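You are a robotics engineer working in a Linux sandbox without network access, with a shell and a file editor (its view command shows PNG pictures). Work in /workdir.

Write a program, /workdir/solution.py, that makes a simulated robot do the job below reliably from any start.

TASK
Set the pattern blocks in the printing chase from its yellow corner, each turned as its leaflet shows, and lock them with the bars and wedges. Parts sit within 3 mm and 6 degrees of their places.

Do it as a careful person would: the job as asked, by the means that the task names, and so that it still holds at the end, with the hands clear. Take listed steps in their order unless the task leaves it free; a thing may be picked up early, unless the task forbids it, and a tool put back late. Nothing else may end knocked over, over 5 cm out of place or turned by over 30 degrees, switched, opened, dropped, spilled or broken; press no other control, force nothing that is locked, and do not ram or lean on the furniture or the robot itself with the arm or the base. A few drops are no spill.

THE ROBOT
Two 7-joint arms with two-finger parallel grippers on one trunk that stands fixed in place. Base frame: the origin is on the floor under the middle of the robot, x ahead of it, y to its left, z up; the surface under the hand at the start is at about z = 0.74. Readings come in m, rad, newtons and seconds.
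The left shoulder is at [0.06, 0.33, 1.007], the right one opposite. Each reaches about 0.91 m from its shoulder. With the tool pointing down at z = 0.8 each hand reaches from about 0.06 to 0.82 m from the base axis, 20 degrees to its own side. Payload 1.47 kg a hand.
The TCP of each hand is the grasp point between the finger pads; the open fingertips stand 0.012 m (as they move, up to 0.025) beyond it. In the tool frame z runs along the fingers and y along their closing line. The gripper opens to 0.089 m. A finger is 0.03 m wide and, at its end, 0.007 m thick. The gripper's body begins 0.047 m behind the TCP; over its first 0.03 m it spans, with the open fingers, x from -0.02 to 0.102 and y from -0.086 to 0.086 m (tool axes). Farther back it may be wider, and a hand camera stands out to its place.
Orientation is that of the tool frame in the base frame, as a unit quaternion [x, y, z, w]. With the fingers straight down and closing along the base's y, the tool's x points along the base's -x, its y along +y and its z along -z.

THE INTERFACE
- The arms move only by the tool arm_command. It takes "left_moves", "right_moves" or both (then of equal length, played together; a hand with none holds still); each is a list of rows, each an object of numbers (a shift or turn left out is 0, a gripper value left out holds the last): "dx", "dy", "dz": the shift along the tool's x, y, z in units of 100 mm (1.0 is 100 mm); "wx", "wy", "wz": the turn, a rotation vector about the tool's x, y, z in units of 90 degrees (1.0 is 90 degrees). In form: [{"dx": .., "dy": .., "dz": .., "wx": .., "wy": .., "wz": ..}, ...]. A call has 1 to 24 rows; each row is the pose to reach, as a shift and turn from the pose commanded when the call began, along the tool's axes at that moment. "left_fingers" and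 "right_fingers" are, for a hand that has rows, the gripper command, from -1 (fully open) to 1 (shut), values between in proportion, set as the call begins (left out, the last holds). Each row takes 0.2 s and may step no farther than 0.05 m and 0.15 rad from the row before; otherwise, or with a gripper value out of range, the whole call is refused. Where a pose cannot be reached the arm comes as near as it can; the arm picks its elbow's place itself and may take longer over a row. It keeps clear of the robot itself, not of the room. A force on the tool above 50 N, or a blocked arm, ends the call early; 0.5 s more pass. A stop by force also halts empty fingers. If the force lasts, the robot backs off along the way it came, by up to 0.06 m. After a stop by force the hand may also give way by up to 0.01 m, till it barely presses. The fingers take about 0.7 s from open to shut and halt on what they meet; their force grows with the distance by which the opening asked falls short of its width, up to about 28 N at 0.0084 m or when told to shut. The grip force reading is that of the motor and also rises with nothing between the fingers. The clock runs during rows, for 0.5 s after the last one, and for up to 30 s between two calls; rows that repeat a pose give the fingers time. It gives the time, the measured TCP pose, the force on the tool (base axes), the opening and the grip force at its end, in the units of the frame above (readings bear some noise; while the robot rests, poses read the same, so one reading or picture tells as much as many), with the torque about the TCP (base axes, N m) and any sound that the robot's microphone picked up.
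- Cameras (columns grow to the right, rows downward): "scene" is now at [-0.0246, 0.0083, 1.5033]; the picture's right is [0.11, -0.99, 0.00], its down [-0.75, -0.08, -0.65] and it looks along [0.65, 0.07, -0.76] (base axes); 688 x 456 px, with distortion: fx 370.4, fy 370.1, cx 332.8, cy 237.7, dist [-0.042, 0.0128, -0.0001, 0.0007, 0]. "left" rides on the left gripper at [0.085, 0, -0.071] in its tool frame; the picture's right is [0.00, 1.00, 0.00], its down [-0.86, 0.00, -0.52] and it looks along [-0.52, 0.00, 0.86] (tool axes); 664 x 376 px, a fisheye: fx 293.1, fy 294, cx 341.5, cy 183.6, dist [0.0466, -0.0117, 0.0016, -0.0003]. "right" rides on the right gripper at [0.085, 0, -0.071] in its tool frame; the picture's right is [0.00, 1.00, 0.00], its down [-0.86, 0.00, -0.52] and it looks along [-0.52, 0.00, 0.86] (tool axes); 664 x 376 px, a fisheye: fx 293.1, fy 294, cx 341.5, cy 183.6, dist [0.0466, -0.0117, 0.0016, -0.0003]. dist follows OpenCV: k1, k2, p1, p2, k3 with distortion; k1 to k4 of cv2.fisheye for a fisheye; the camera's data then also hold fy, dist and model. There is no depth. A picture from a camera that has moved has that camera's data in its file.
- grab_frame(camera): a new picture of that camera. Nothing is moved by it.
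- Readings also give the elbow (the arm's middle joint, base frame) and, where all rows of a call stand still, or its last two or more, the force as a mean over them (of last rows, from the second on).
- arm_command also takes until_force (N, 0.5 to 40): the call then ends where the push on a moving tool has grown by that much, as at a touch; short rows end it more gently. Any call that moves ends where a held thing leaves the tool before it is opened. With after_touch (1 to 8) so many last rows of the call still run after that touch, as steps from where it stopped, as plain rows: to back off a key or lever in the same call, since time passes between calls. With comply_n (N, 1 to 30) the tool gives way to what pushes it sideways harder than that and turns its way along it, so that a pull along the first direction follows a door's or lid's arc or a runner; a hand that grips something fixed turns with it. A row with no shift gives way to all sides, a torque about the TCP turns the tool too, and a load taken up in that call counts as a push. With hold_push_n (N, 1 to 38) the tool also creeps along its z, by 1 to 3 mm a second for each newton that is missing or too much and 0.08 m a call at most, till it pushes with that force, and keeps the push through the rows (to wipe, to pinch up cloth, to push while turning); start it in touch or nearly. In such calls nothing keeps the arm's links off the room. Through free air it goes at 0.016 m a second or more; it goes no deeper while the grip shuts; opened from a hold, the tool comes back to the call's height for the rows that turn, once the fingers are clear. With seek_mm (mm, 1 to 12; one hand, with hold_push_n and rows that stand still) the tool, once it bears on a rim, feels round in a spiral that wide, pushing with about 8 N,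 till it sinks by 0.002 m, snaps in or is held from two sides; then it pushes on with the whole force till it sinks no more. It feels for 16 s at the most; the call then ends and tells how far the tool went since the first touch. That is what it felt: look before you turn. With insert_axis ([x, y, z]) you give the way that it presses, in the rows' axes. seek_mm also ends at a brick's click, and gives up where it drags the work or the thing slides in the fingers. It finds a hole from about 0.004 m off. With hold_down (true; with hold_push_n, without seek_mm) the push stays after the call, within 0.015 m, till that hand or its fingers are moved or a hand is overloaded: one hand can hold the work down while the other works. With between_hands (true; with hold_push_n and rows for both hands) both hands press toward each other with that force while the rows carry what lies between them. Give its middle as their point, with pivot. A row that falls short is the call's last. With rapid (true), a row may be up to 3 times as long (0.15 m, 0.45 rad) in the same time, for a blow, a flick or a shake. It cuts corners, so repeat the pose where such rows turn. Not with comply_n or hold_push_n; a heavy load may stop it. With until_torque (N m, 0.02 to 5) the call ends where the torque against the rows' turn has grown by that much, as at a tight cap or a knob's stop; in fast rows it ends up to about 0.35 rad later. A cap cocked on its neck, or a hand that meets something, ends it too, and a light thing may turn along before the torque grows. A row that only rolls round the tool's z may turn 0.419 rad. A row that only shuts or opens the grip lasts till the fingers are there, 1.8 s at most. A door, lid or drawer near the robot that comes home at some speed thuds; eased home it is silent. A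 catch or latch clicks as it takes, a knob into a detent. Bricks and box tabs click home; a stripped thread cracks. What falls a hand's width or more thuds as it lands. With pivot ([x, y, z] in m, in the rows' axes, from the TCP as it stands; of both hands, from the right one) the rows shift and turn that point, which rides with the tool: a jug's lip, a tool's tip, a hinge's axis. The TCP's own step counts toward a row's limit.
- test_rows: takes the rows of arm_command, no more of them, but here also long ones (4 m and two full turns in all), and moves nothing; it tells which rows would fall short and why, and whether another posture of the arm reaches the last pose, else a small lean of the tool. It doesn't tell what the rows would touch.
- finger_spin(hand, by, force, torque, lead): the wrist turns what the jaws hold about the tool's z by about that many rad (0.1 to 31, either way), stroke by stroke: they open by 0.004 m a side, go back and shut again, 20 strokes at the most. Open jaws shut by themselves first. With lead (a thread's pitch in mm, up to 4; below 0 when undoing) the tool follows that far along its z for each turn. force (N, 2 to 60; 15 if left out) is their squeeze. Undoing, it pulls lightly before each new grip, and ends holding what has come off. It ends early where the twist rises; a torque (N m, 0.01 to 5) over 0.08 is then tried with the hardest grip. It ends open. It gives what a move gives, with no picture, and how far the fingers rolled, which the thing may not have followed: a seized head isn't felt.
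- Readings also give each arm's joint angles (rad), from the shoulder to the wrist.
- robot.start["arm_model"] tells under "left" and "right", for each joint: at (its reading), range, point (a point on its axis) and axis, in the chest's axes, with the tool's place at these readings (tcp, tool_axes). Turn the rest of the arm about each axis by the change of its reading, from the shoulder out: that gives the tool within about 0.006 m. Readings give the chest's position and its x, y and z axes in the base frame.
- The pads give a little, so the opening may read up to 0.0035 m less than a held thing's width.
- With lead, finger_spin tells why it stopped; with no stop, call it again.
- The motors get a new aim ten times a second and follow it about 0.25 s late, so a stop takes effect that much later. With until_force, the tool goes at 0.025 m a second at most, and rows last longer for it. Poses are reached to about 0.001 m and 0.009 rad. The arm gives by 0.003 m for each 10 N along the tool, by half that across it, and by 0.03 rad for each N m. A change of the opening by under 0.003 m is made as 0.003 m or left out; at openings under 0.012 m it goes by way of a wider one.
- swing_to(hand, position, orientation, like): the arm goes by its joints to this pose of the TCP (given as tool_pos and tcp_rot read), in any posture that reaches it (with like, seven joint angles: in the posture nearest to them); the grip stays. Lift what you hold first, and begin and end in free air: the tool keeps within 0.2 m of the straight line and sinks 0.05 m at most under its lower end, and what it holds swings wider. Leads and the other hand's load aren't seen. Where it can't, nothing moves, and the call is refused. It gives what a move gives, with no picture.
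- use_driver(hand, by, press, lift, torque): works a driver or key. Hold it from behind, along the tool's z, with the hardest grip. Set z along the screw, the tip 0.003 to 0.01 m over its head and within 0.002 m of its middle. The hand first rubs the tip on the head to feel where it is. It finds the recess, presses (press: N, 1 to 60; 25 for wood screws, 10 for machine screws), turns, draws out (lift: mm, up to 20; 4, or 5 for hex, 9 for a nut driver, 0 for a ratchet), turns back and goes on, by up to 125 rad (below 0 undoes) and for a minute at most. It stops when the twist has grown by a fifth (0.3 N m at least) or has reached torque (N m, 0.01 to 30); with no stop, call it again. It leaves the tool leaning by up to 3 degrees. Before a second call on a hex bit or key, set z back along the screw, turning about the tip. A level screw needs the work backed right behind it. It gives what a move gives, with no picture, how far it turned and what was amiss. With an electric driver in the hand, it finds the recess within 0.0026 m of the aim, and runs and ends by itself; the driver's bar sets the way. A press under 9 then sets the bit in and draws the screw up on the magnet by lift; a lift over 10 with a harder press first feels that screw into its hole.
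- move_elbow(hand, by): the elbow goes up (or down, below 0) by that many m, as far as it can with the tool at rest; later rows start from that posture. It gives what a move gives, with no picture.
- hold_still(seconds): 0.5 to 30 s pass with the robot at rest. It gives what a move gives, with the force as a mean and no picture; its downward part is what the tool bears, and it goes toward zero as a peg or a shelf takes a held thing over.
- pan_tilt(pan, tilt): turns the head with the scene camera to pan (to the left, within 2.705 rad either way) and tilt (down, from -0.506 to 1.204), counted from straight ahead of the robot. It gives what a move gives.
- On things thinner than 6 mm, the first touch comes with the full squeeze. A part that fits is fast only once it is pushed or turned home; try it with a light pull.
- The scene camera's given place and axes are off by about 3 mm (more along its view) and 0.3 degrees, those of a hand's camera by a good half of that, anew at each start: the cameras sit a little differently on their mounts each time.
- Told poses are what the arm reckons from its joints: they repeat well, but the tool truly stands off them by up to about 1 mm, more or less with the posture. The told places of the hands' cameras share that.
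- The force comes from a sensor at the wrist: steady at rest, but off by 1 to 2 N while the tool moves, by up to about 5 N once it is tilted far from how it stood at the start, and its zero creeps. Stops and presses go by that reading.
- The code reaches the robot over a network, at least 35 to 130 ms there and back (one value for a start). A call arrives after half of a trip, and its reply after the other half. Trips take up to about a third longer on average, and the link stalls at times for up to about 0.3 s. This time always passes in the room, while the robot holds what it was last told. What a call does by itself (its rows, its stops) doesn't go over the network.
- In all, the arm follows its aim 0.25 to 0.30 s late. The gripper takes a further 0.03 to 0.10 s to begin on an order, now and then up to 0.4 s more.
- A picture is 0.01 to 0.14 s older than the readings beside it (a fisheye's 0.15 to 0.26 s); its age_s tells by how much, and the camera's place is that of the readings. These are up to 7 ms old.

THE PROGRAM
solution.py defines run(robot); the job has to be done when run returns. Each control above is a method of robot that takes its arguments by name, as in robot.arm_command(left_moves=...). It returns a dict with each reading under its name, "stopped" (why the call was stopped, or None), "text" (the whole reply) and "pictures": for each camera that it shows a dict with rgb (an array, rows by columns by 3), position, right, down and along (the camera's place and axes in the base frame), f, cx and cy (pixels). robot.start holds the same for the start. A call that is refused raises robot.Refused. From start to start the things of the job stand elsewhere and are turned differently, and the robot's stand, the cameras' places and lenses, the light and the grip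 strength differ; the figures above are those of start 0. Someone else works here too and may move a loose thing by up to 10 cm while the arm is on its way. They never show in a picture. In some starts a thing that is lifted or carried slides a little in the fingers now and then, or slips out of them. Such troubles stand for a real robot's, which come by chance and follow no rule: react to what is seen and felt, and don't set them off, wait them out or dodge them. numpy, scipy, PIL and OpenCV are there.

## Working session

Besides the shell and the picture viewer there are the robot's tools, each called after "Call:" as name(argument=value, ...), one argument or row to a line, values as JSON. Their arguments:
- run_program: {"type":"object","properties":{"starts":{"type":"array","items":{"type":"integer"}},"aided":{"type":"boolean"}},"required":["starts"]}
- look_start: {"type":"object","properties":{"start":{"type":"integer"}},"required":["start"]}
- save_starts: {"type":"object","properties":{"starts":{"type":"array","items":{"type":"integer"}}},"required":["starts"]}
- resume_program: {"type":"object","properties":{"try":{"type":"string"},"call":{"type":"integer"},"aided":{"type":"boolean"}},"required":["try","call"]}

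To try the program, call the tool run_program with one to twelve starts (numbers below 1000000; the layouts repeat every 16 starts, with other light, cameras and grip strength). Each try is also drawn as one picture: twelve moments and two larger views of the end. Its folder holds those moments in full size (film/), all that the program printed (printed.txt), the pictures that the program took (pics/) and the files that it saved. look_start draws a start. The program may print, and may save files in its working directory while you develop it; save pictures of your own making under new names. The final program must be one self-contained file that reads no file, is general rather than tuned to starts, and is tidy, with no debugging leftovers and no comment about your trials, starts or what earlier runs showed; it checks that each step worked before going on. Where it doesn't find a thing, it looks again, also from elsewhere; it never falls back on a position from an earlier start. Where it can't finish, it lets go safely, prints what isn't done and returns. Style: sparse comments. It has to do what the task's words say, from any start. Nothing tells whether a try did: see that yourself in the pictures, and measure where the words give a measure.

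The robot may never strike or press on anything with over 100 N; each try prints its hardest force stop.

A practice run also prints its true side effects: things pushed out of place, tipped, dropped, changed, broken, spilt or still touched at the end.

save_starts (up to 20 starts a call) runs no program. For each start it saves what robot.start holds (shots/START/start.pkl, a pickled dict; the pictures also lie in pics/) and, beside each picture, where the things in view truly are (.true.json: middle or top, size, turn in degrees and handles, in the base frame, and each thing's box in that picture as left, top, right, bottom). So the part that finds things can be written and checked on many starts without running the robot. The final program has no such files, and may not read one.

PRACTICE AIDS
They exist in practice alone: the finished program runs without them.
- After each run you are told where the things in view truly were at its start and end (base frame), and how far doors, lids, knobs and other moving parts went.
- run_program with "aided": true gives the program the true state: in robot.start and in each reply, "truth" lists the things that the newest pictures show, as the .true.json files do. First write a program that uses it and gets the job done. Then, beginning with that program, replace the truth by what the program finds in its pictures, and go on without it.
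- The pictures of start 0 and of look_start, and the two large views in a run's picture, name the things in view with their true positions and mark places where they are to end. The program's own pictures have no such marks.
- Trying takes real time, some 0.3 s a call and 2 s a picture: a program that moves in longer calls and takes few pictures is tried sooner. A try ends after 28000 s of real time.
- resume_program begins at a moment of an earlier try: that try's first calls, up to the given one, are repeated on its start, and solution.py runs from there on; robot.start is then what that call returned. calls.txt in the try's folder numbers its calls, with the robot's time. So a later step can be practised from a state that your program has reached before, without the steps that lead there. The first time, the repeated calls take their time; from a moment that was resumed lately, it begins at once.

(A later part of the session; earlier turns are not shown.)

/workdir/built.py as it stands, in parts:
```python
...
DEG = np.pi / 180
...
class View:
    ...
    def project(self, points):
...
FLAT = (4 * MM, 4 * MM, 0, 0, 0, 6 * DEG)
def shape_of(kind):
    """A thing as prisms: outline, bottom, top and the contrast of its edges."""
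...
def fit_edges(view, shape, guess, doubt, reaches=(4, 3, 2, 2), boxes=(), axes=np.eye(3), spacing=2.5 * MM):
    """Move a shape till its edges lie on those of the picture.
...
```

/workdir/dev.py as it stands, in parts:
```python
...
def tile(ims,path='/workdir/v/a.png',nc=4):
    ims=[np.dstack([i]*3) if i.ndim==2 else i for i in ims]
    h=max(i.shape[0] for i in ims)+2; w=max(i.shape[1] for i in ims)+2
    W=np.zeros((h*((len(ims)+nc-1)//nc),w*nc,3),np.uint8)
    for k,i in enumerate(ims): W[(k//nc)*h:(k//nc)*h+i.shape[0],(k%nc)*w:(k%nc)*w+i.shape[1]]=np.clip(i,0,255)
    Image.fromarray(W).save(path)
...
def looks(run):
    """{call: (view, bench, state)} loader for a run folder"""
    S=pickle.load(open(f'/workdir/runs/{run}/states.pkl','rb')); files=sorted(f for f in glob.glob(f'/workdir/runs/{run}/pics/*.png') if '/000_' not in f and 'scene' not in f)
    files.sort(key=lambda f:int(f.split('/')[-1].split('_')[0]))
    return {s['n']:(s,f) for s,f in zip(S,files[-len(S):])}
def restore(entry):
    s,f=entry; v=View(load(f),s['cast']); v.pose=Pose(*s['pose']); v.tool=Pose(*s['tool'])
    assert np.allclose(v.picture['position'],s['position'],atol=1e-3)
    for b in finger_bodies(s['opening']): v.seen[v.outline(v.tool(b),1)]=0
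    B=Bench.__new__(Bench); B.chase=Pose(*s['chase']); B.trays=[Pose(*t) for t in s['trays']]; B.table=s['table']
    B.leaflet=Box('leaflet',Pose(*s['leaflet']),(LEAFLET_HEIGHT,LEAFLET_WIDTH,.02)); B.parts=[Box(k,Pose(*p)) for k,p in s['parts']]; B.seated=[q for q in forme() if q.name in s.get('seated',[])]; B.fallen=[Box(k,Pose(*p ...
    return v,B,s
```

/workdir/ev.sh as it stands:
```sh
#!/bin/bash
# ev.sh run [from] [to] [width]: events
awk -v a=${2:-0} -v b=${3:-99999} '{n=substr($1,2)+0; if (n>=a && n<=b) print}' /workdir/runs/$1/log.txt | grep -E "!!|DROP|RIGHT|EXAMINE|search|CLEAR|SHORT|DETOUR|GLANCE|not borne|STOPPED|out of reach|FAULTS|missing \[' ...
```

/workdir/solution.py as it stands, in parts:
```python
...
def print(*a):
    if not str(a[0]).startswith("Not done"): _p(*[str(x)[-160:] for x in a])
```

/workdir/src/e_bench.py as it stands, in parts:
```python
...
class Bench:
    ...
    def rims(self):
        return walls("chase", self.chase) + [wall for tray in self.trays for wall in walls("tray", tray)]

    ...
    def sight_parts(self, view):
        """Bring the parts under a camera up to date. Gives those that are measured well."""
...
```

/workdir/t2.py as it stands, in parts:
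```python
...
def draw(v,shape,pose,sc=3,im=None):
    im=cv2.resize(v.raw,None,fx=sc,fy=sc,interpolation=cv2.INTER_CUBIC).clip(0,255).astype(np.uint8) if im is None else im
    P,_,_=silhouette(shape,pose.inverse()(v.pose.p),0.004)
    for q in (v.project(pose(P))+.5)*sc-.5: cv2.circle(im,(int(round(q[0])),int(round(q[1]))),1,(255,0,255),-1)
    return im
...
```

```bash
cd /workdir && ./ev.sh 018_start58 550 9999 150 | head -60; echo; ./ev.sh 018_start60 600 9999 150 | head -90
```

```text
558 DROP bar (622.0,370.7,798.7)
560 !! put a part slipped out of the fingers
561 EXAMINE (622.4,370.8,822.4)
570 search 1.80 bar (623.0,370.8,757.0) up (0.00,0.00,1.00)
609 DROP wedge (661.4,-81.7,801.2)
611 !! put a part slipped out of the fingers
612 EXAMINE (664.6,-81.1,824.8)
621 search 2.46 wedge (652.6,-61.1,750.2) up (0.17,0.97,0.16)
621 RIGHT wedge right 2.8 w40 m0.2 up 0.16->0.00 h80 t45 r2 -> h45 t36 r-0 (441.5,-8.5,748.5)
635 EXAMINE (450.0,0.0,748.5)
643 search 2.51 wedge (451.7,0.1,748.5) up (0.70,0.71,0.00)
643 RIGHT wedge right 5.0 w40 m1.9 up 0.00->0.00 h46 t0 r0 -> h45 t0 r0 (441.5,-8.5,748.5)
657 EXAMINE (450.0,0.0,748.5)
665 search 2.50 wedge (450.6,-1.3,748.5) up (0.71,0.70,0.00)
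665 RIGHT wedge right 5.0 w40 m1.9 up 0.00->0.00 h45 t0 r0 -> h45 t0 r0 (441.5,-8.5,748.5)
679 EXAMINE (450.0,0.0,748.5)
687 search 2.44 wedge (451.5,-2.2,748.5) up (0.71,0.71,0.00)
687 RIGHT wedge right 5.0 w40 m1.9 up 0.00->0.00 h45 t0 r0 -> h45 t0 r0 (441.5,-8.5,748.5)
701 EXAMINE (450.0,0.0,748.5)
709 search 2.46 wedge (451.4,-1.2,748.5) up (0.70,0.72,0.00)
709 RIGHT wedge right 5.0 w40 m1.9 up 0.00->0.00 h46 t0 r0 -> h45 t0 r0 (441.5,-8.5,748.5)
723 EXAMINE (450.0,0.0,748.5)
731 search 2.49 wedge (451.7,-0.7,748.5) up (0.71,0.71,0.00)
731 RIGHT wedge right 5.0 w40 m1.9 up 0.00->0.00 h45 t0 r0 -> h45 t0 r0 (441.5,-8.5,748.5)
745 EXAMINE (450.0,0.0,748.5)
753 search 2.45 wedge (451.2,-0.7,748.5) up (0.71,0.71,0.00)
753 RIGHT wedge right 5.0 w40 m1.9 up 0.00->0.00 h45 t0 r0 -> h45 t0 r0 (441.5,-8.5,748.5)
767 EXAMINE (450.0,0.0,748.5)
775 search 2.45 wedge (451.5,-1.5,748.5) up (0.70,0.71,0.00)
775 RIGHT wedge right 5.0 w40 m1.9 up 0.00->0.00 h46 t0 r0 -> h45 t0 r0 (441.5,-8.5,748.5)
789 EXAMINE (450.0,0.0,748.5)
797 search 2.47 wedge (452.6,-1.5,748.5) up (0.69,0.72,0.00)
797 RIGHT wedge right 5.0 w40 m1.9 up 0.00->0.00 h46 t0 r0 -> h45 t0 r0 (441.5,-8.5,748.5)
811 EXAMINE (450.0,0.0,748.5)
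819 search 2.47 wedge (452.0,-0.3,748.5) up (0.70,0.71,0.00)
819 RIGHT wedge right 5.0 w40 m1.9 up 0.00->0.00 h46 t0 r0 -> h45 t0 r0 (441.5,-8.5,748.5)
833 EXAMINE (450.0,0.0,748.5)
841 search 2.45 wedge (451.3,-1.5,748.5) up (0.70,0.72,0.00)
841 RIGHT wedge right 5.0 w40 m1.9 up 0.00->0.00 h46 t0 r0 -> h45 t0 r0 (441.5,-8.5,748.5)
855 EXAMINE (450.0,0.0,748.5)
863 search 2.54 wedge (451.3,-1.3,748.5) up (0.70,0.72,0.00)
863 RIGHT wedge right 5.0 w40 m1.9 up 0.00->0.00 h46 t0 r0 -> h45 t0 r0 (441.5,-8.5,748.5)
877 EXAMINE (450.0,0.0,748.5)
885 search 2.47 wedge (451.5,-1.6,748.5) up (0.70,0.71,0.00)
885 RIGHT wedge right 5.0 w40 m1.9 up 0.00->0.00 h45 t0 r0 -> h45 t0 r0 (441.5,-8.5,748.5)
899 EXAMINE (450.0,0.0,748.5)
907 search 2.47 wedge (452.4,-0.8,748.5) up (0.71,0.70,0.00)
907 RIGHT wedge right 5.0 w40 m1.9 up 0.00->0.00 h44 t0 r0 -> h45 t0 r0 (441.5,-8.5,748.5)

602 DROP bar (704.4,206.5,801.8)
604 !! put a part slipped out of the fingers
605 EXAMINE (704.8,205.2,825.5)
614 search 1.82 bar (723.4,216.5,771.6) up (0.97,0.25,0.05)
614 RIGHT bar left 8.1 w22 m1.1 up 0.05->0.77 h-75 t-0 r-3 -> h-90 t1 r-50 (442.9,-20.0,747.7)
630 EXAMINE (450.0,-20.0,756.1)
638 search 2.11 bar (439.7,-20.2,751.0) up (0.00,0.00,1.00)
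699 PLAN first wedge right DETOUR score 2.65 of 3 (795.9,-220.0,746.0)y133.8 head -46 tilt 30
706 STOPPED stopped in row 3 (right hand): the held thing left the tool
706 !! move the right hand was stopped on its way
706 !! put a part slipped out of the fingers
707 EXAMINE (800.9,-225.3,826.0)
716 search 1.89 wedge (785.5,-209.6,758.0) up (0.00,0.00,1.00)
716 PLAN first wedge right DETOUR score 2.87 of 3 (786.3,-209.1,746.0)y131.9 head -48 tilt 20
742 DROP wedge (633.2,97.8,799.9)
744 !! put a part slipped out of the fingers
745 EXAMINE (636.3,93.1,825.1)
754 GLANCE (791.1,437.6,758.0) []
756 RIGHT wedge left 10.8 w17 m2.0 up 1.00->1.00 h-3 t15 r0 -> h-45 t15 r0 (450.0,0.0,740.0)
771 EXAMINE (450.0,0.0,752.0)
779 search 1.91 wedge (450.3,-0.7,752.0) up (0.00,0.00,1.00)
779 search 1.77 wedge (451.1,-0.7,758.5) up (0.01,-0.01,-1.00)
779 EXAMINE (791.1,437.6,758.0)
788 RIGHT wedge right 3.5 w17 m1.1 up -1.00->0.00 h-46 t60 r0 -> h45 t-31 r-0 (458.5,-71.5,760.0)
805 EXAMINE (450.0,-80.0,760.0)
813 search 1.08 wedge (446.1,-84.9,760.0) up (0.69,0.73,0.00)
813 search 0.64 wedge (450.2,-84.7,793.3) up (0.67,0.72,-0.20)
813 examined: missing ['wedge']
813 RIGHT wedge right 10.0 w17 m1.5 up 0.00->1.00 h47 t-30 r0 -> h-0 t60 r-0 (450.0,0.0,740.0)
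827 EXAMINE (450.0,0.0,752.0)
835 search 1.78 wedge (450.9,-0.4,752.0) up (0.00,0.00,1.00)
835 search 1.35 wedge (451.6,-0.4,765.5) up (0.06,-0.01,-1.00)
835 EXAMINE (446.1,-84.9,760.0)
844 search 1.06 wedge (450.3,-1.2,774.1) up (0.05,0.15,-0.99)
844 RIGHT wedge right 3.4 w17 m0.7 up -0.99->0.00 h0 t-30 r-8 -> h-0 t57 r-0 (458.0,60.0,760.0)
850 !! grasp the fingers missed a wedge
851 EXAMINE (453.0,-2.0,779.7)
860 search 2.00 wedge (451.0,0.4,752.0) up (0.00,0.00,1.00)
860 search 0.78 ring (563.3,82.7,786.1) up (-0.21,-0.26,0.94) true-est (42.7,42.3,-24.1)
860 search 1.55 wedge (451.4,0.9,764.2) up (0.02,-0.11,-0.99)
860 search 0.80 ring (565.5,77.8,787.1) up (-0.12,-0.03,0.99) true-est (40.5,47.2,-25.1)
860 examined: missing ['ring']
860 RIGHT wedge right 3.6 w17 m0.7 up -0.99->0.00 h-0 t-30 r6 -> h-0 t59 r0 (438.0,-80.0,760.0)
874 EXAMINE (450.0,-80.0,760.0)
882 search 1.43 wedge (462.8,-79.1,760.0) up (-0.99,-0.11,0.00)
882 search 0.80 ring (581.1,-63.4,764.1) up (0.17,0.44,-0.88) true-est (24.9,188.4,-2.1)
882 search 0.77 wedge (462.7,-80.4,797.5) up (-1.00,-0.09,-0.02)
882 examined: missing ['ring', 'wedge']
882 EXAMINE (451.4,0.9,764.2)
891 search 1.65 wedge (462.4,-80.5,760.0) up (-1.00,-0.01,0.00)
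891 search 0.79 ring (563.6,83.7,786.4) up (-0.27,-0.23,0.94) true-est (42.4,41.3,-24.4)
891 search 0.66 wedge (461.8,-73.0,796.3) up (-0.99,-0.14,0.01)
891 examined: missing ['ring', 'wedge']
891 RIGHT wedge left 10.2 w17 m1.6 up 0.00->1.00 h0 t60 r-0 -> h-45 t-30 r-0 (450.0,0.0,740.0)
905 EXAMINE (450.0,0.0,752.0)
913 search 1.90 wedge (449.5,-0.1,752.0) up (0.00,0.00,1.00)
913 search 0.82 ring (563.2,82.8,786.8) up (-0.24,-0.24,0.94) true-est (42.8,42.2,-24.8)
913 search 1.78 wedge (450.4,0.3,758.7) up (0.03,-0.04,-1.00)
913 search 0.81 ring (561.4,80.6,790.3) up (-0.25,-0.26,0.93) true-est (44.6,44.4,-28.3)
913 examined: missing ['ring']
913 EXAMINE (462.4,-80.5,760.0)
922 search 0.81 ring (582.6,-63.8,763.7) up (0.13,0.44,-0.89) true-est (23.4,188.8,-1.7)
922 search 1.14 wedge (451.3,-0.1,774.5) up (-0.08,0.02,-1.00)
922 search 0.83 ring (584.7,-66.5,773.0) up (0.37,0.42,-0.83) true-est (21.3,191.5,-11.0)
922 examined: missing ['ring']
922 RIGHT wedge right 3.8 w17 m1.1 up -1.00->0.00 h-43 t60 r2 -> h45 t-26 r0 (458.5,-71.5,760.0)
928 !! grasp the fingers missed a wedge
929 EXAMINE (451.4,0.3,782.2)
940 search 1.88 wedge (450.8,1.3,752.0) up (0.00,0.00,1.00)
940 search 0.82 ring (562.2,81.4,789.0) up (-0.25,-0.28,0.93) true-est (43.8,43.6,-27.0)
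940 search 1.76 wedge (449.9,0.7,758.7) up (-0.00,0.02,-1.00)
940 search 0.80 ring (566.0,76.1,789.0) up (-0.13,-0.27,0.95) true-est (40.0,48.9,-27.0)
940 examined: missing ['ring']
940 RIGHT wedge left 3.7 w17 m0.9 up -1.00->0.00 h-45 t-30 r-1 -> h-0 t61 r-0 (438.0,-80.0,760.0)
947 STOPPED stopped in row 2 (left hand): the held thing left the tool
947 !! move the left hand was stopped on its way
948 EXAMINE (449.9,0.7,758.7)
956 search 1.79 wedge (450.4,1.8,752.0) up (0.00,0.00,1.00)
956 search 0.82 ring (565.5,82.9,787.2) up (-0.15,-0.23,0.96) true-est (40.5,42.1,-25.2)
956 search 1.78 wedge (449.4,0.8,759.1) up (-0.01,0.02,-1.00)
956 search 0.82 ring (566.0,83.0,786.9) up (-0.16,-0.28,0.95) true-est (40.0,42.0,-24.9)
956 examined: missing ['ring']
956 RIGHT wedge left 3.6 w17 m1.6 up -1.00->0.00 h-46 t-30 r-1 -> h-0 t61 r-0 (438.0,-80.0,760.0)
971 EXAMINE (450.0,-80.0,760.0)
979 search 1.38 wedge (457.1,-80.0,760.0) up (-1.00,0.00,0.00)
979 search 0.82 ring (587.1,-64.9,767.9) up (0.42,0.42,-0.80) true-est (18.9,189.9,-5.9)
979 search 0.75 wedge (457.7,-79.9,797.7) up (-1.00,0.07,-0.01)
979 examined: missing ['ring', 'wedge']
979 EXAMINE (449.4,0.8,759.1)
988 search 1.66 wedge (457.2,-80.6,760.0) up (-1.00,0.06,0.00)
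```

```bash
cd /workdir && for r in runs/01[678]_*; do n=$(grep -E "parts [0-9]{5}" $r/log.txt | awk '{c=$4; split("4 8 4 2 2",m," "); for(i=1;i<=5;i++) if (substr(c,i,1)+0>m[i]) {k++; l=c; if(!f) f=$1}} END{if(k) print k, l, f}'); [ -n "$n" ] && echo $r $n; done; python3 - <<'EOF'
from dev import *
L=looks('018_start60'); prev=None; last=None
for n,(s,f) in L.items():
    w=[tuple((p[0]*1000).round()[:2]) for k,p in s['parts'] if k=='wedge']
    if len(w)!=last: print(prev,[tuple(map(int,x)) for x in w]); last=len(w)
    prev=n
    if n>800: break
EOF
```

```text
runs/018_start60 35 48423 [93
None []
9 [(780, 438)]
19 [(780, 438), (796, -220)]
93 [(796, -220), (792, 437), (791, 421)]
206 [(796, -220), (791, 438)]
614 [(791, 438), (796, -220), (792, 421)]
702 [(791, 438), (792, 421)]
716 [(791, 438), (792, 421), (786, -209)]
719 [(791, 438), (792, 421)]
727 [(791, 438), (792, 421), (449, 1)]
737 [(791, 438), (792, 421)]
756 []
779 [(451, -1)]
```

```bash
cd /workdir && python3 - <<'EOF'
from dev import *
from t2 import draw
L=looks('018_start60'); ims=[]
for n in (93,614,754):
    v,B,s=restore(L[n]); sure=B.sight_parts(v); im=None
    for p in B.parts:
        if p.kind=='wedge' and p.pose.p[1]>0.3:
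            im=draw(v,shape_of(p.kind),p.pose,4,im); print(n,p.pose.p*1000,p.pose.yaw/DEG,p in sure,fit_edges(v,shape_of(p.kind),p.pose,FLAT,boxes=B.rims())[1:])
    c=(v.project(np.array([.79,.43,.76]))*4).astype(int); ims.append(im[max(c[1]-150,0):c[1]+150,max(c[0]-150,0):c[0]+150])
tile(ims,nc=3)
EOF
```

```text
93 [792.01 437.43 746.  ] -4.349356210108531 False (np.float64(1.0), np.float64(0.2608695652173913))
614 [791.14 437.58 746.  ] -3.1390591818676037 False (np.float64(0.9583333333333334), np.float64(0.5217391304347826))
754 [791.14 437.58 746.  ] -3.1390591818676037 False (0.0, 0.0)
754 [791.85 421.11 746.  ] 176.05209805212644 False (0.0, 0.0)
```

View /workdir/v/a.png

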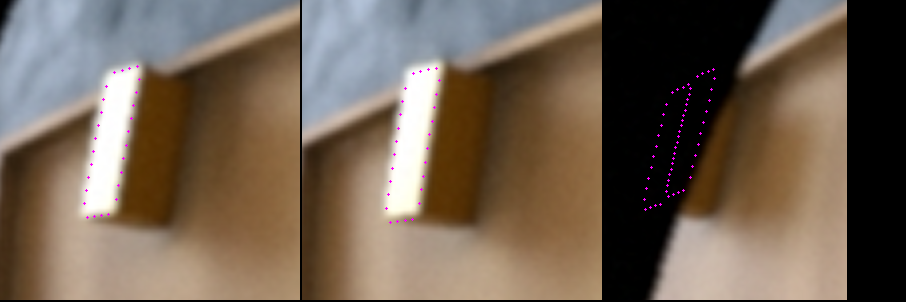

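```bash
cd /workdir && cat t38.py; grep -h RIGHT runs/01[0-8]_*/log.txt | grep wedge | sed 's/.*RIGHT //; s/ cpu.*//; s/(.*//' | grep -v "h4[456] t0 r0 -> h45 t0" | head -40
```

```text
from dev import *
class Rb: start=pickle.load(open('/workdir/shots/0/start.pkl','rb'))
def t(q): return f"h{heading(q)/DEG:.0f} t{np.arctan2(q.R[2,0], -q.R[2,2])/DEG:.0f} r{np.arcsin(q.R[2,1])/DEG:.0f}"
L=looks('014_start11'); v,B,s=restore(L[sorted(L)[-1]])
H=[Hand(Rb,s) for s in ('left','right')]
for h in H: h.aim=h.home
P=Planner(B,H); part=[p for p in B.parts if not B.in_chase(p.pose.p)][0]
r=P.righting(part); print(r and (r.hand.side,r.score,r.grip.width,t(part.pose*r.grip.pose),t(r.place*r.grip.pose),r.place.R[2,2],H[0].slack(part.pose*r.grip.pose),P.odd_room(part,r.grip)))
v,B,s=restore(looks('014_start17')[298]); B.sight_chase(v); B.sight_parts(v); print(B.missing(),[q.name for q in B.seated if not B.occupant(q)])
wedge left 2.8 w17 m0.2 up -0.98->0.00 h75 t-15 r1 -> h-45 t64 r0 
wedge left 10.2 w17 m1.6 up -0.03->1.00 h-48 t60 r-1 -> h-45 t-32 r-0 
wedge left 10.0 w17 m1.6 up -0.03->1.00 h-48 t60 r-1 -> h-90 t-32 r-0 
wedge left 9.8 w17 m1.6 up -0.03->1.00 h-48 t60 r-1 -> h-135 t-32 r-0 
wedge right 10.3 w40 m1.5 up 0.98->1.00 h27 t15 r-11 -> h45 t8 r-0 
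wedge left -3.2 w40 m0.8 up -0.96->-1.00 h1 t-0 r16 -> h-45 t6 r-0 
wedge left 10.3 w40 m1.7 up 1.00->1.00 h-3 t15 r1 -> h-45 t20 r0 
wedge left 10.1 w40 m1.5 up 1.00->1.00 h-2 t30 r-0 -> h-45 t33 r-0 
wedge left 10.6 w40 m1.9 up 1.00->1.00 h24 t15 r0 -> h-45 t15 r0 
wedge left 10.6 w40 m1.9 up 1.00->1.00 h25 t15 r0 -> h-45 t15 r0 
wedge right 10.4 w17 m2.0 up 0.97->1.00 h72 t15 r-0 -> h45 t0 r-0 
wedge right -1.6 w40 m1.8 up -1.00->-1.00 h-24 t15 r0 -> h45 t15 r0 
wedge right 3.5 w17 m1.1 up -1.00->0.00 h-44 t60 r-0 -> h45 t-30 r0 
wedge left 3.8 w17 m1.4 up -0.97->0.00 h-104 t-15 r-10 -> h0 t64 r-0 
wedge left 9.3 w17 m1.6 up 0.00->1.00 h46 t60 r0 -> h-90 t-30 r0 
wedge right 2.8 w40 m0.2 up 0.16->0.00 h80 t45 r2 -> h45 t36 r-0 
wedge left 10.6 w40 m1.9 up 1.00->1.00 h25 t15 r0 -> h-45 t15 r0 
wedge left 4.4 w40 m0.9 up -0.96->0.00 h-44 t-30 r-2 -> h-45 t43 r0 
wedge right 8.2 w40 m0.5 up 0.00->1.00 h-47 t60 r0 -> h90 t-30 r-0 
wedge left 4.3 w17 m1.1 up -1.00->0.00 h0 t60 r0 -> h-45 t-30 r0 
wedge left 9.6 w17 m1.5 up 0.00->1.00 h-49 t-30 r0 -> h-0 t60 r-0 
wedge right 8.0 w40 m0.5 up 0.00->1.00 h-58 t60 r0 -> h90 t-30 r-0 
wedge left 10.8 w17 m2.0 up 1.00->1.00 h-3 t15 r0 -> h-45 t15 r0 
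wedge right 3.5 w17 m1.1 up -1.00->0.00 h-46 t60 r0 -> h45 t-31 r-0 
wedge right 10.0 w17 m1.5 up 0.00->1.00 h47 t-30 r0 -> h-0 t60 r-0 
wedge right 3.4 w17 m0.7 up -0.99->0.00 h0 t-30 r-8 -> h-0 t57 r-0 
wedge right 3.6 w17 m0.7 up -0.99->0.00 h-0 t-30 r6 -> h-0 t59 r0 
wedge left 10.2 w17 m1.6 up 0.00->1.00 h0 t60 r-0 -> h-45 t-30 r-0 
wedge right 3.8 w17 m1.1 up -1.00->0.00 h-43 t60 r2 -> h45 t-26 r0 
wedge left 3.7 w17 m0.9 up -1.00->0.00 h-45 t-30 r-1 -> h-0 t61 r-0 
wedge left 3.6 w17 m1.6 up -1.00->0.00 h-46 t-30 r-1 -> h-0 t61 r-0 
wedge left 10.2 w17 m1.6 up 0.00->1.00 h-4 t60 r0 -> h-45 t-30 r-0 
wedge right 3.1 w17 m0.8 up -0.99->0.00 h135 t60 r5 -> h-0 t-33 r0 
wedge right 10.0 w17 m1.5 up 0.00->1.00 h3 t-30 r0 -> h0 t60 r0 
```

```bash
cd /workdir && wc -l src/* && cat mk.sh && cat src/a_model.py src/b_view.py
```

```text
  276 src/a_model.py
   85 src/b_view.py
  160 src/c_fit.py
  111 src/d_find.py
  187 src/e_bench.py
  163 src/e_fallen.py
  167 src/f_hand.py
  368 src/g_plan.py
  474 src/h_job.py
 1991 total
#!/bin/bash
cd /workdir
cat src/[a-z]_*.py > solution.py
[ "$1" = final ] || cat devlog.py >> solution.py
python3 -c "import solution" && wc -l solution.py
"""Set the star forme: 16 pattern blocks, two bars and two wedges in the printing chase."""
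import contextlib
import copy
import functools
import itertools
import re
from collections import namedtuple

import cv2
import numpy as np
from scipy.spatial.transform import Rotation

MM = 0.001
DEG = np.pi / 180
UP = np.array([0.0, 0.0, 1.0])

TABLE, TRAY_FLOOR, TRAY_RIM, CHASE_FLOOR, CHASE_TOP = 0.740, 0.746, 0.756, 0.748, 0.760
CARRY, SKIM = 0.798, 0.784
TRAY_HALF, RIM_WIDTH = np.array([0.130, 0.125]), 0.005
LEAFLET_WIDTH, LEAFLET_HEIGHT, LEAFLET_LEAN = 0.43, 0.31, 0.58

# The chase's frame is that of the leaflet's view from above: yellow corner at -x, +y.
OUTER, INNER, SLOT, POCKET, STEP = 104 * MM, 92 * MM, 80 * MM, 94.5 * MM, 53 * MM
POCKET_MID, POCKET_HALF = 19.6 * MM, 20.35 * MM
PITCH = 36.1 * MM

BLOCKS = ("leaf", "point", "ring")
RELIEF, WEDGE_TAPER, WEDGE_FOOT, BEVEL = 2 * MM, 8.5 * MM, 11 * MM, 0.3 * MM
SIZE = {"bar": np.array([143.2, 24, 22]) * MM, "wedge": np.array([40, 17, 24]) * MM,
        **{kind: np.array([36, 36, 28]) * MM for kind in BLOCKS}}
COUNT = {"leaf": 4, "point": 8, "ring": 4, "bar": 2, "wedge": 2}

# The leaflet's pattern, with the corner that holds the stem, the red right angle or the ring's centre.
PATTERN = [
    ["leaf SE", "point SW", "point SE", "leaf SW"],
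    ["point NE", "ring SE", "ring SW", "point NW"],
    ["point SE", "ring NE", "ring NW", "point SW"],
    ["leaf NE", "point NW", "point NE", "leaf NW"],
]
CORNER_TURN = {"SW": 0.0, "SE": 90 * DEG, "NE": 180 * DEG, "NW": -90 * DEG}


def wrap(angle, period=2 * np.pi):
    return (angle + period / 2) % period - period / 2


def unit(v):
    return v / np.linalg.norm(v, axis=-1, keepdims=True)


def ramp(x, zero, one):
    return np.clip((x - zero) / (one - zero), 0, 1)


def level_distance(a, b):
    return np.linalg.norm((a - b)[:2])


def spin(vector):
    return Rotation.from_rotvec(vector).as_matrix()


def tool_turn(yaw, tilt):
    """Fingers down, with the camera toward `yaw` and the fingertips leaning that way by `tilt`."""
    return spin(yaw * UP) @ spin([0, -tilt, 0]) @ np.diag([1.0, -1, -1])


class Trouble(Exception):
    """A step did not go as planned. `place` is where to look into it, if not under the hand."""

    def __init__(self, text, place=None):
        super().__init__(text)
        self.place = place


class OutOfReach(Trouble):
    """An arm fell short of a pose."""


class Pose:
    def __init__(self, p=(0, 0, 0), R=None):
        self.p = np.array(p, float)
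        self.R = np.eye(3) if R is None else R

    @staticmethod
    def flat(x, y, z, yaw=0.0):
        return Pose((x, y, z), spin(yaw * UP))

    @property
    def yaw(self):
        return np.arctan2(self.R[1, 0], self.R[0, 0])

    @property
    def lean(self):
        return np.arccos(np.clip(self.R[2, 2], -1, 1))

    def __call__(self, points):
        return np.asarray(points) @ self.R.T + self.p

    def __mul__(self, other):
        return Pose(self(other.p), self.R @ other.R)

    def inverse(self):
        return Pose(-self.R.T @ self.p, self.R.T)

    def shifted(self, shift):
        return Pose(self.p + shift, self.R)

    def turned(self, vector, about=None):
        about, R = self.p if about is None else about, spin(vector)
        return Pose(about + R @ (self.p - about), R @ self.R)


class Box:
    """A part or an obstacle; its pose is that of the middle of its underside."""

    def __init__(self, kind, pose, size=None):
        self.kind, self.pose = kind, pose
        self.size = SIZE[kind] if size is None else np.array(size)

    @property
    def centre(self):
        return self.pose([0, 0, self.size[2] / 2])

    @property
    def top(self):
        return self.pose([0, 0, self.size[2]])

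    @property
    def bottom(self):
        return self.points(2)[:, 2].min()

    def points(self, n=5):
        t = np.linspace(-0.5, 0.5, n)
        grid = np.stack(np.meshgrid(t, [-0.5, 0.5], [0, 1]), -1).reshape(-1, 3)
        return self.pose(grid * self.size)

    def distance(self, points):
        """Distance of points from the box, negative inside."""
        q = np.abs(self.pose.inverse()(points) - [0, 0, self.size[2] / 2]) - self.size / 2
        return np.linalg.norm(np.maximum(q, 0), axis=-1) + np.minimum(q.max(-1), 0)


def body_height(kind):
    return SIZE[kind][2] - RELIEF * (kind in BLOCKS)


FACES_UP = list(spin(np.array([(0, 0, 0), (90, 0, 0), (-90, 0, 0), (180, 0, 0), (0, 90, 0), (0, -90, 0)]) * DEG))


def resting(kind, turn):
    """The pose of a turned part that lies on the plane z = 0, over the origin."""
    pose = Pose(-turn @ UP * SIZE[kind][2] / 2, turn)
    return pose.shifted(-UP * Box(kind, pose).bottom)


def nearest_face(pose):
    return max(FACES_UP, key=lambda turn: turn[2] @ pose.R[2])


def clearance(points, boxes):
    """The least distance of the points from any of the boxes, up to 20 mm."""
    middle = points.mean(0)
    span = np.linalg.norm(points - middle, axis=1).max() + 0.02
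    near = [box for box in boxes if np.linalg.norm(box.pose.p - middle) < span + np.linalg.norm(box.size)]
    return min([0.02] + [box.distance(points).min() for box in near])


def patch(x0, x1, y0, y1):
    return np.array([(x0, y0), (x1, y0), (x1, y1), (x0, y1)])


def rectangle(a, b):
    return patch(-a, a, -b, b)


def motif_outlines(kind):
    """Counter-clockwise outlines of a block's relief, with its marked corner at -x, -y."""
    if kind == "point":
        return [np.array([(-16.8, -16.8), (16.8, -16.8), (-16.8, 16.8)]) * MM]
    if kind == "ring":
        t = np.linspace(0, np.pi / 2, 13)
        arc = np.stack([np.cos(t), np.sin(t)], 1)
        return [(np.vstack([[0, 0], 10.8 * arc]) - 16.75) * MM, (np.vstack([31 * arc, 19.7 * arc[::-1]]) - 16.75) * MM]
    along = [-22.3, -12.9, -7.9, -4, 0, 4, 7.9, 12.9, 21.1]
    across = [1.6, 1.6, 6.8, 9.5, 10.5, 10.1, 8.6, 5.75, 0.1]
    half = np.stack([along, across], 1)
    return [np.vstack([half * [1, -1], half[::-1]]) @ spin(45 * DEG * UP)[:2, :2].T * MM]


def chase_outlines():
    near, far = POCKET_MID + POCKET_HALF, POCKET_MID - POCKET_HALF
    side = [(SLOT, INNER), (SLOT, near), (POCKET, near), (POCKET, far), (SLOT, far), (SLOT, -STEP)]
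    inner = [(-INNER, INNER)] + side + [(STEP, -STEP)] + [(-y, -x) for x, y in side[::-1]]
    return [rectangle(OUTER, OUTER), np.array(inner)]


def yellow_mark():
    return [patch(-OUTER, -INNER, OUTER - 0.05, INNER), patch(-OUTER, 0.05 - OUTER, INNER, OUTER)]


def walls(kind, pose):
    """The raised rim of a tray or the chase, as boxes."""
    if kind == "tray":
        (a, b), height = TRAY_HALF, TRAY_RIM - TABLE
        spans = [(-a, a, -b, RIM_WIDTH - b), (-a, a, b - RIM_WIDTH, b),
                 (-a, RIM_WIDTH - a, -b, b), (a - RIM_WIDTH, a, -b, b)]
    else:
        height = CHASE_TOP - TABLE
        spans = [(-OUTER, -INNER, -OUTER, OUTER), (-OUTER, OUTER, INNER, OUTER), (SLOT, OUTER, -OUTER, OUTER),
                 (-OUTER, OUTER, -OUTER, -SLOT), (STEP, OUTER, -OUTER, -STEP)]
    return [Box("wall", pose * Pose(((x0 + x1) / 2, (y0 + y1) / 2, 0)), (x1 - x0, y1 - y0, height))
            for x0, x1, y0, y1 in spans]


def fingertip(opening):
    """How far the fingertips stand beyond the TCP."""
    openings, tips = [0, 13, 22, 36, 45, 53, 67, 89], [25.1, 25.4, 25.3, 24.6, 23.6, 22.4, 19.4, 12.3]
    return np.interp(opening / MM, openings, tips) * MM


def finger_points(opening):
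    """Points on the lower ends of both fingers (pad and boss), in the tool frame."""
    pad = [(x, z) for x in (-15, 15) for z in (3, 6, 9, 12, 15, 18, 22)] + [(x, 0) for x in range(-12, 13, 4)]
    pad += [(-14.1, 0.9), (14.1, 0.9)]
    boss = [(8 * np.sin(t), 15.5 - 8 * np.cos(t)) for t in np.linspace(-np.pi / 2, np.pi / 2, 7)] + [(-8, 22), (8, 22)]
    half = [(x, y, -z) for x, z in pad for y in (0, 3.5, 7)] + [(x, 12.5, -z) for x, z in boss]
    half = np.array(half) * MM + [0, opening / 2, fingertip(opening)]
    return np.vstack([half, half * [1, -1, 1]])


def hand_points(opening):
    """Extreme points of the gripper's links, body, camera and wrist, in the tool frame."""
    knuckle = max(0.055, opening / 2 + 0.042)
    half = [(0, knuckle, -0.045), (0, knuckle, -0.075), (0.025, 0.05, -0.047), (-0.025, 0.05, -0.047),
            (0.102, 0.02, -0.055), (0.11, 0.02, -0.085),
            (-0.06, 0.03, -0.10), (0.05, 0.06, -0.17), (-0.05, 0.06, -0.17)]
    return np.vstack([half, np.array(half) * [1, -1, 1]])


def filled(points):
    """Points that fill the convex body which the given ones span."""
    a, b = np.triu_indices(len(points), 1)
    t = np.linspace(0, 1, 7)[:, None, None]
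    return (points[a] * t + points[b] * (1 - t)).reshape(-1, 3)


def finger_bodies(opening):
    """Corner points of the convex pieces that hide things from a hand's camera, in the tool frame."""
    half, tip = opening / 2 / MM, fingertip(opening) / MM
    pad = [(x, half + y, tip - z) for x in (-15, 15) for y, z in ((0, 0), (7.5, 0), (0, 42), (12, 42))]
    section = (half, tip - 42), (half + 17, tip - 37), (max(half + 40, 58), -50), (half, -50)
    link = [(x, y, z) for x in (-13, 13) for y, z in section]
    return [np.array(points) * MM * [1, side, 1] for points in (pad, link) for side in (1, -1)]


class Slot:
    """A place in the chase. `across` and `down` count the blocks between it and the yellow corner."""

    def __init__(self, name, kind, x, y, yaw, across=0, down=0):
        self.name, self.kind, self.across, self.down = name, kind, across, down
        self.pose = Pose.flat(x, y, CHASE_FLOOR - TABLE, yaw)


def forme():
    """All places, in the leaflet's order."""
    slots = []
    for row, line in enumerate(PATTERN):
        for column, entry in enumerate(line):
            kind, corner = entry.split()
            x, y = (column + 0.5) * PITCH - INNER, INNER - (row + 0.5) * PITCH
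            slots.append(Slot(f"{kind} block {row + 1},{column + 1}", kind, x, y, CORNER_TURN[corner], column, row))
    for kind, out in (("bar", 4 * PITCH - INNER + 12 * MM), ("wedge", POCKET - 9 * MM)):
        slots.append(Slot(f"first {kind}", kind, out, POCKET_MID, 90 * DEG))
        slots.append(Slot(f"second {kind}", kind, -POCKET_MID, -out, 180 * DEG))
    return slots


TABLE_CHROMA = np.array([-0.16, 0.13])
# Mixes of red, green and blue in which a thing stands out from what lies round it.
MIXES = {"leaf": (-1, 1, 0), "ring": (-0.7, 0, 0.7), "point": (0.6, -1, 0), "wood": (0.8, 0, -0.8),
         "iron": (0.4, -0.4, -1), "dark": (-0.5, -0.5, -0.5), "light": (0.5, 0.5, 0.5)}


class View:
    """One picture with its camera. `cast` is the camera's colour cast; `seen` masks what is of use."""

    def __init__(self, picture, cast=(0, 0)):
        self.picture = picture
        axes = np.stack([picture["right"], picture["down"], picture["along"]], 1)
        self.pose = Pose(picture["position"], axes)
        self.raw = np.asarray(picture["rgb"], np.float32)
        self.rgb = self.raw * np.exp([-cast[0], 0, -cast[1]]).astype(np.float32)
        r, g, b = np.log(cv2.GaussianBlur(self.rgb, (0, 0), 0.7) + 3).transpose(2, 0, 1)
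        self.red, self.blue, self.light = r - g, b - g, g
        self.colours = {}
        self.level = np.median(self.rgb[::8, ::8]) + 15
        self.frame = np.zeros(g.shape, np.float32)
        self.frame[3:-3, 3:-3] = 1
        if picture["model"] == "fisheye":
            rows, columns = np.indices(g.shape)
            self.frame[(np.hypot(columns - picture["cx"], rows - picture["cy"]) > 305) | (rows > 354)] = 0
        self.seen = self.frame.copy()

    def project(self, points):
        p, k = self.picture, self.picture["dist"]
        x, y, z = np.moveaxis((np.asarray(points) - self.pose.p) @ self.pose.R, -1, 0)
        if p["model"] == "fisheye":
            radius = np.maximum(np.hypot(x, y), 1e-9)
            angle = np.minimum(np.arctan2(radius, z), 1.5)
            scale = angle * np.polyval([k[3], k[2], k[1], k[0], 1], angle ** 2) / radius
            u, v = x * scale, y * scale
        else:
            x, y = x / np.maximum(z, 1e-3), y / np.maximum(z, 1e-3)
            r2 = np.minimum(x * x + y * y, 2)
            scale = np.polyval([k[4], k[1], k[0], 1], r2)
            u = x * scale + 2 * k[2] * x * y + k[3] * (r2 + 2 * x * x)
            v = y * scale + 2 * k[3] * x * y + k[2] * (r2 + 2 * y * y)
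        return np.stack([p["cx"] + p["f"] * u, p["cy"] + p.get("fy", p["f"]) * v], -1)

    def at(self, image, pixels):
        pixels = np.asarray(pixels, np.float32)
        flat = pixels.reshape(-1, 1, 2) if pixels.ndim != 3 else pixels
        values = cv2.remap(image, flat, None, cv2.INTER_LINEAR)
        return values.reshape(pixels.shape[:-1] + image.shape[2:])

    def read(self, image, points):
        return self.at(image, self.project(points))

    def outline(self, points, grow=0):
        """Mask of the convex body that the points span."""
        pixels = self.project(filled(points))
        hull = cv2.convexHull(np.round(np.clip(pixels, -2000, 2000)).astype(np.int32))
        mask = cv2.fillConvexPoly(np.zeros(self.seen.shape, np.uint8), hull, 1)
        return cv2.dilate(mask, np.ones((2 * grow + 1,) * 2, np.uint8)) > 0

    def colour(self, kind):
        """How well each pixel's colour suits a kind of thing, from 0 to 1."""
        if kind not in self.colours:
            self.colours[kind] = self.match(kind).astype(np.float32)
        return self.colours[kind]

    def match(self, kind):
        a, b = self.red, self.blue
        if kind == "leaf":
            return ramp(a, 0.0, -0.15) * ramp(b, -0.1, -0.25)
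        if kind == "ring":
            return ramp(b, 0.2, 0.33) * ramp(b + a, 0.03, 0.15)
        if kind == "point":
            return ramp(a + 0.8 * b, 0.3, 0.55) * ramp(a, 0.45, 0.65)
        if kind == "bar":
            return ramp(a, 0.02, 0.1) * ramp(a, 0.8, 0.6) * ramp(b + 0.9 * a, -0.06, 0.04)
        if kind == "wedge":
            return np.maximum(ramp(-b - 1.5 * a, 0.28, 0.45) * ramp(a, -0.15, -0.05), ramp(self.raw[..., 1], 224, 238))
        if kind == "wood":
            return ramp(a - b, 0.1, 0.4)
        if kind == "any":
            return np.ones_like(a)
        if kind == "yellow":
            return ramp(-b - 1.5 * a, 0.3, 0.55) * ramp(a, -0.15, -0.05)
        return ramp(b - a, 0.1, 0.2) * ramp(b - a, 0.55, 0.42)
```

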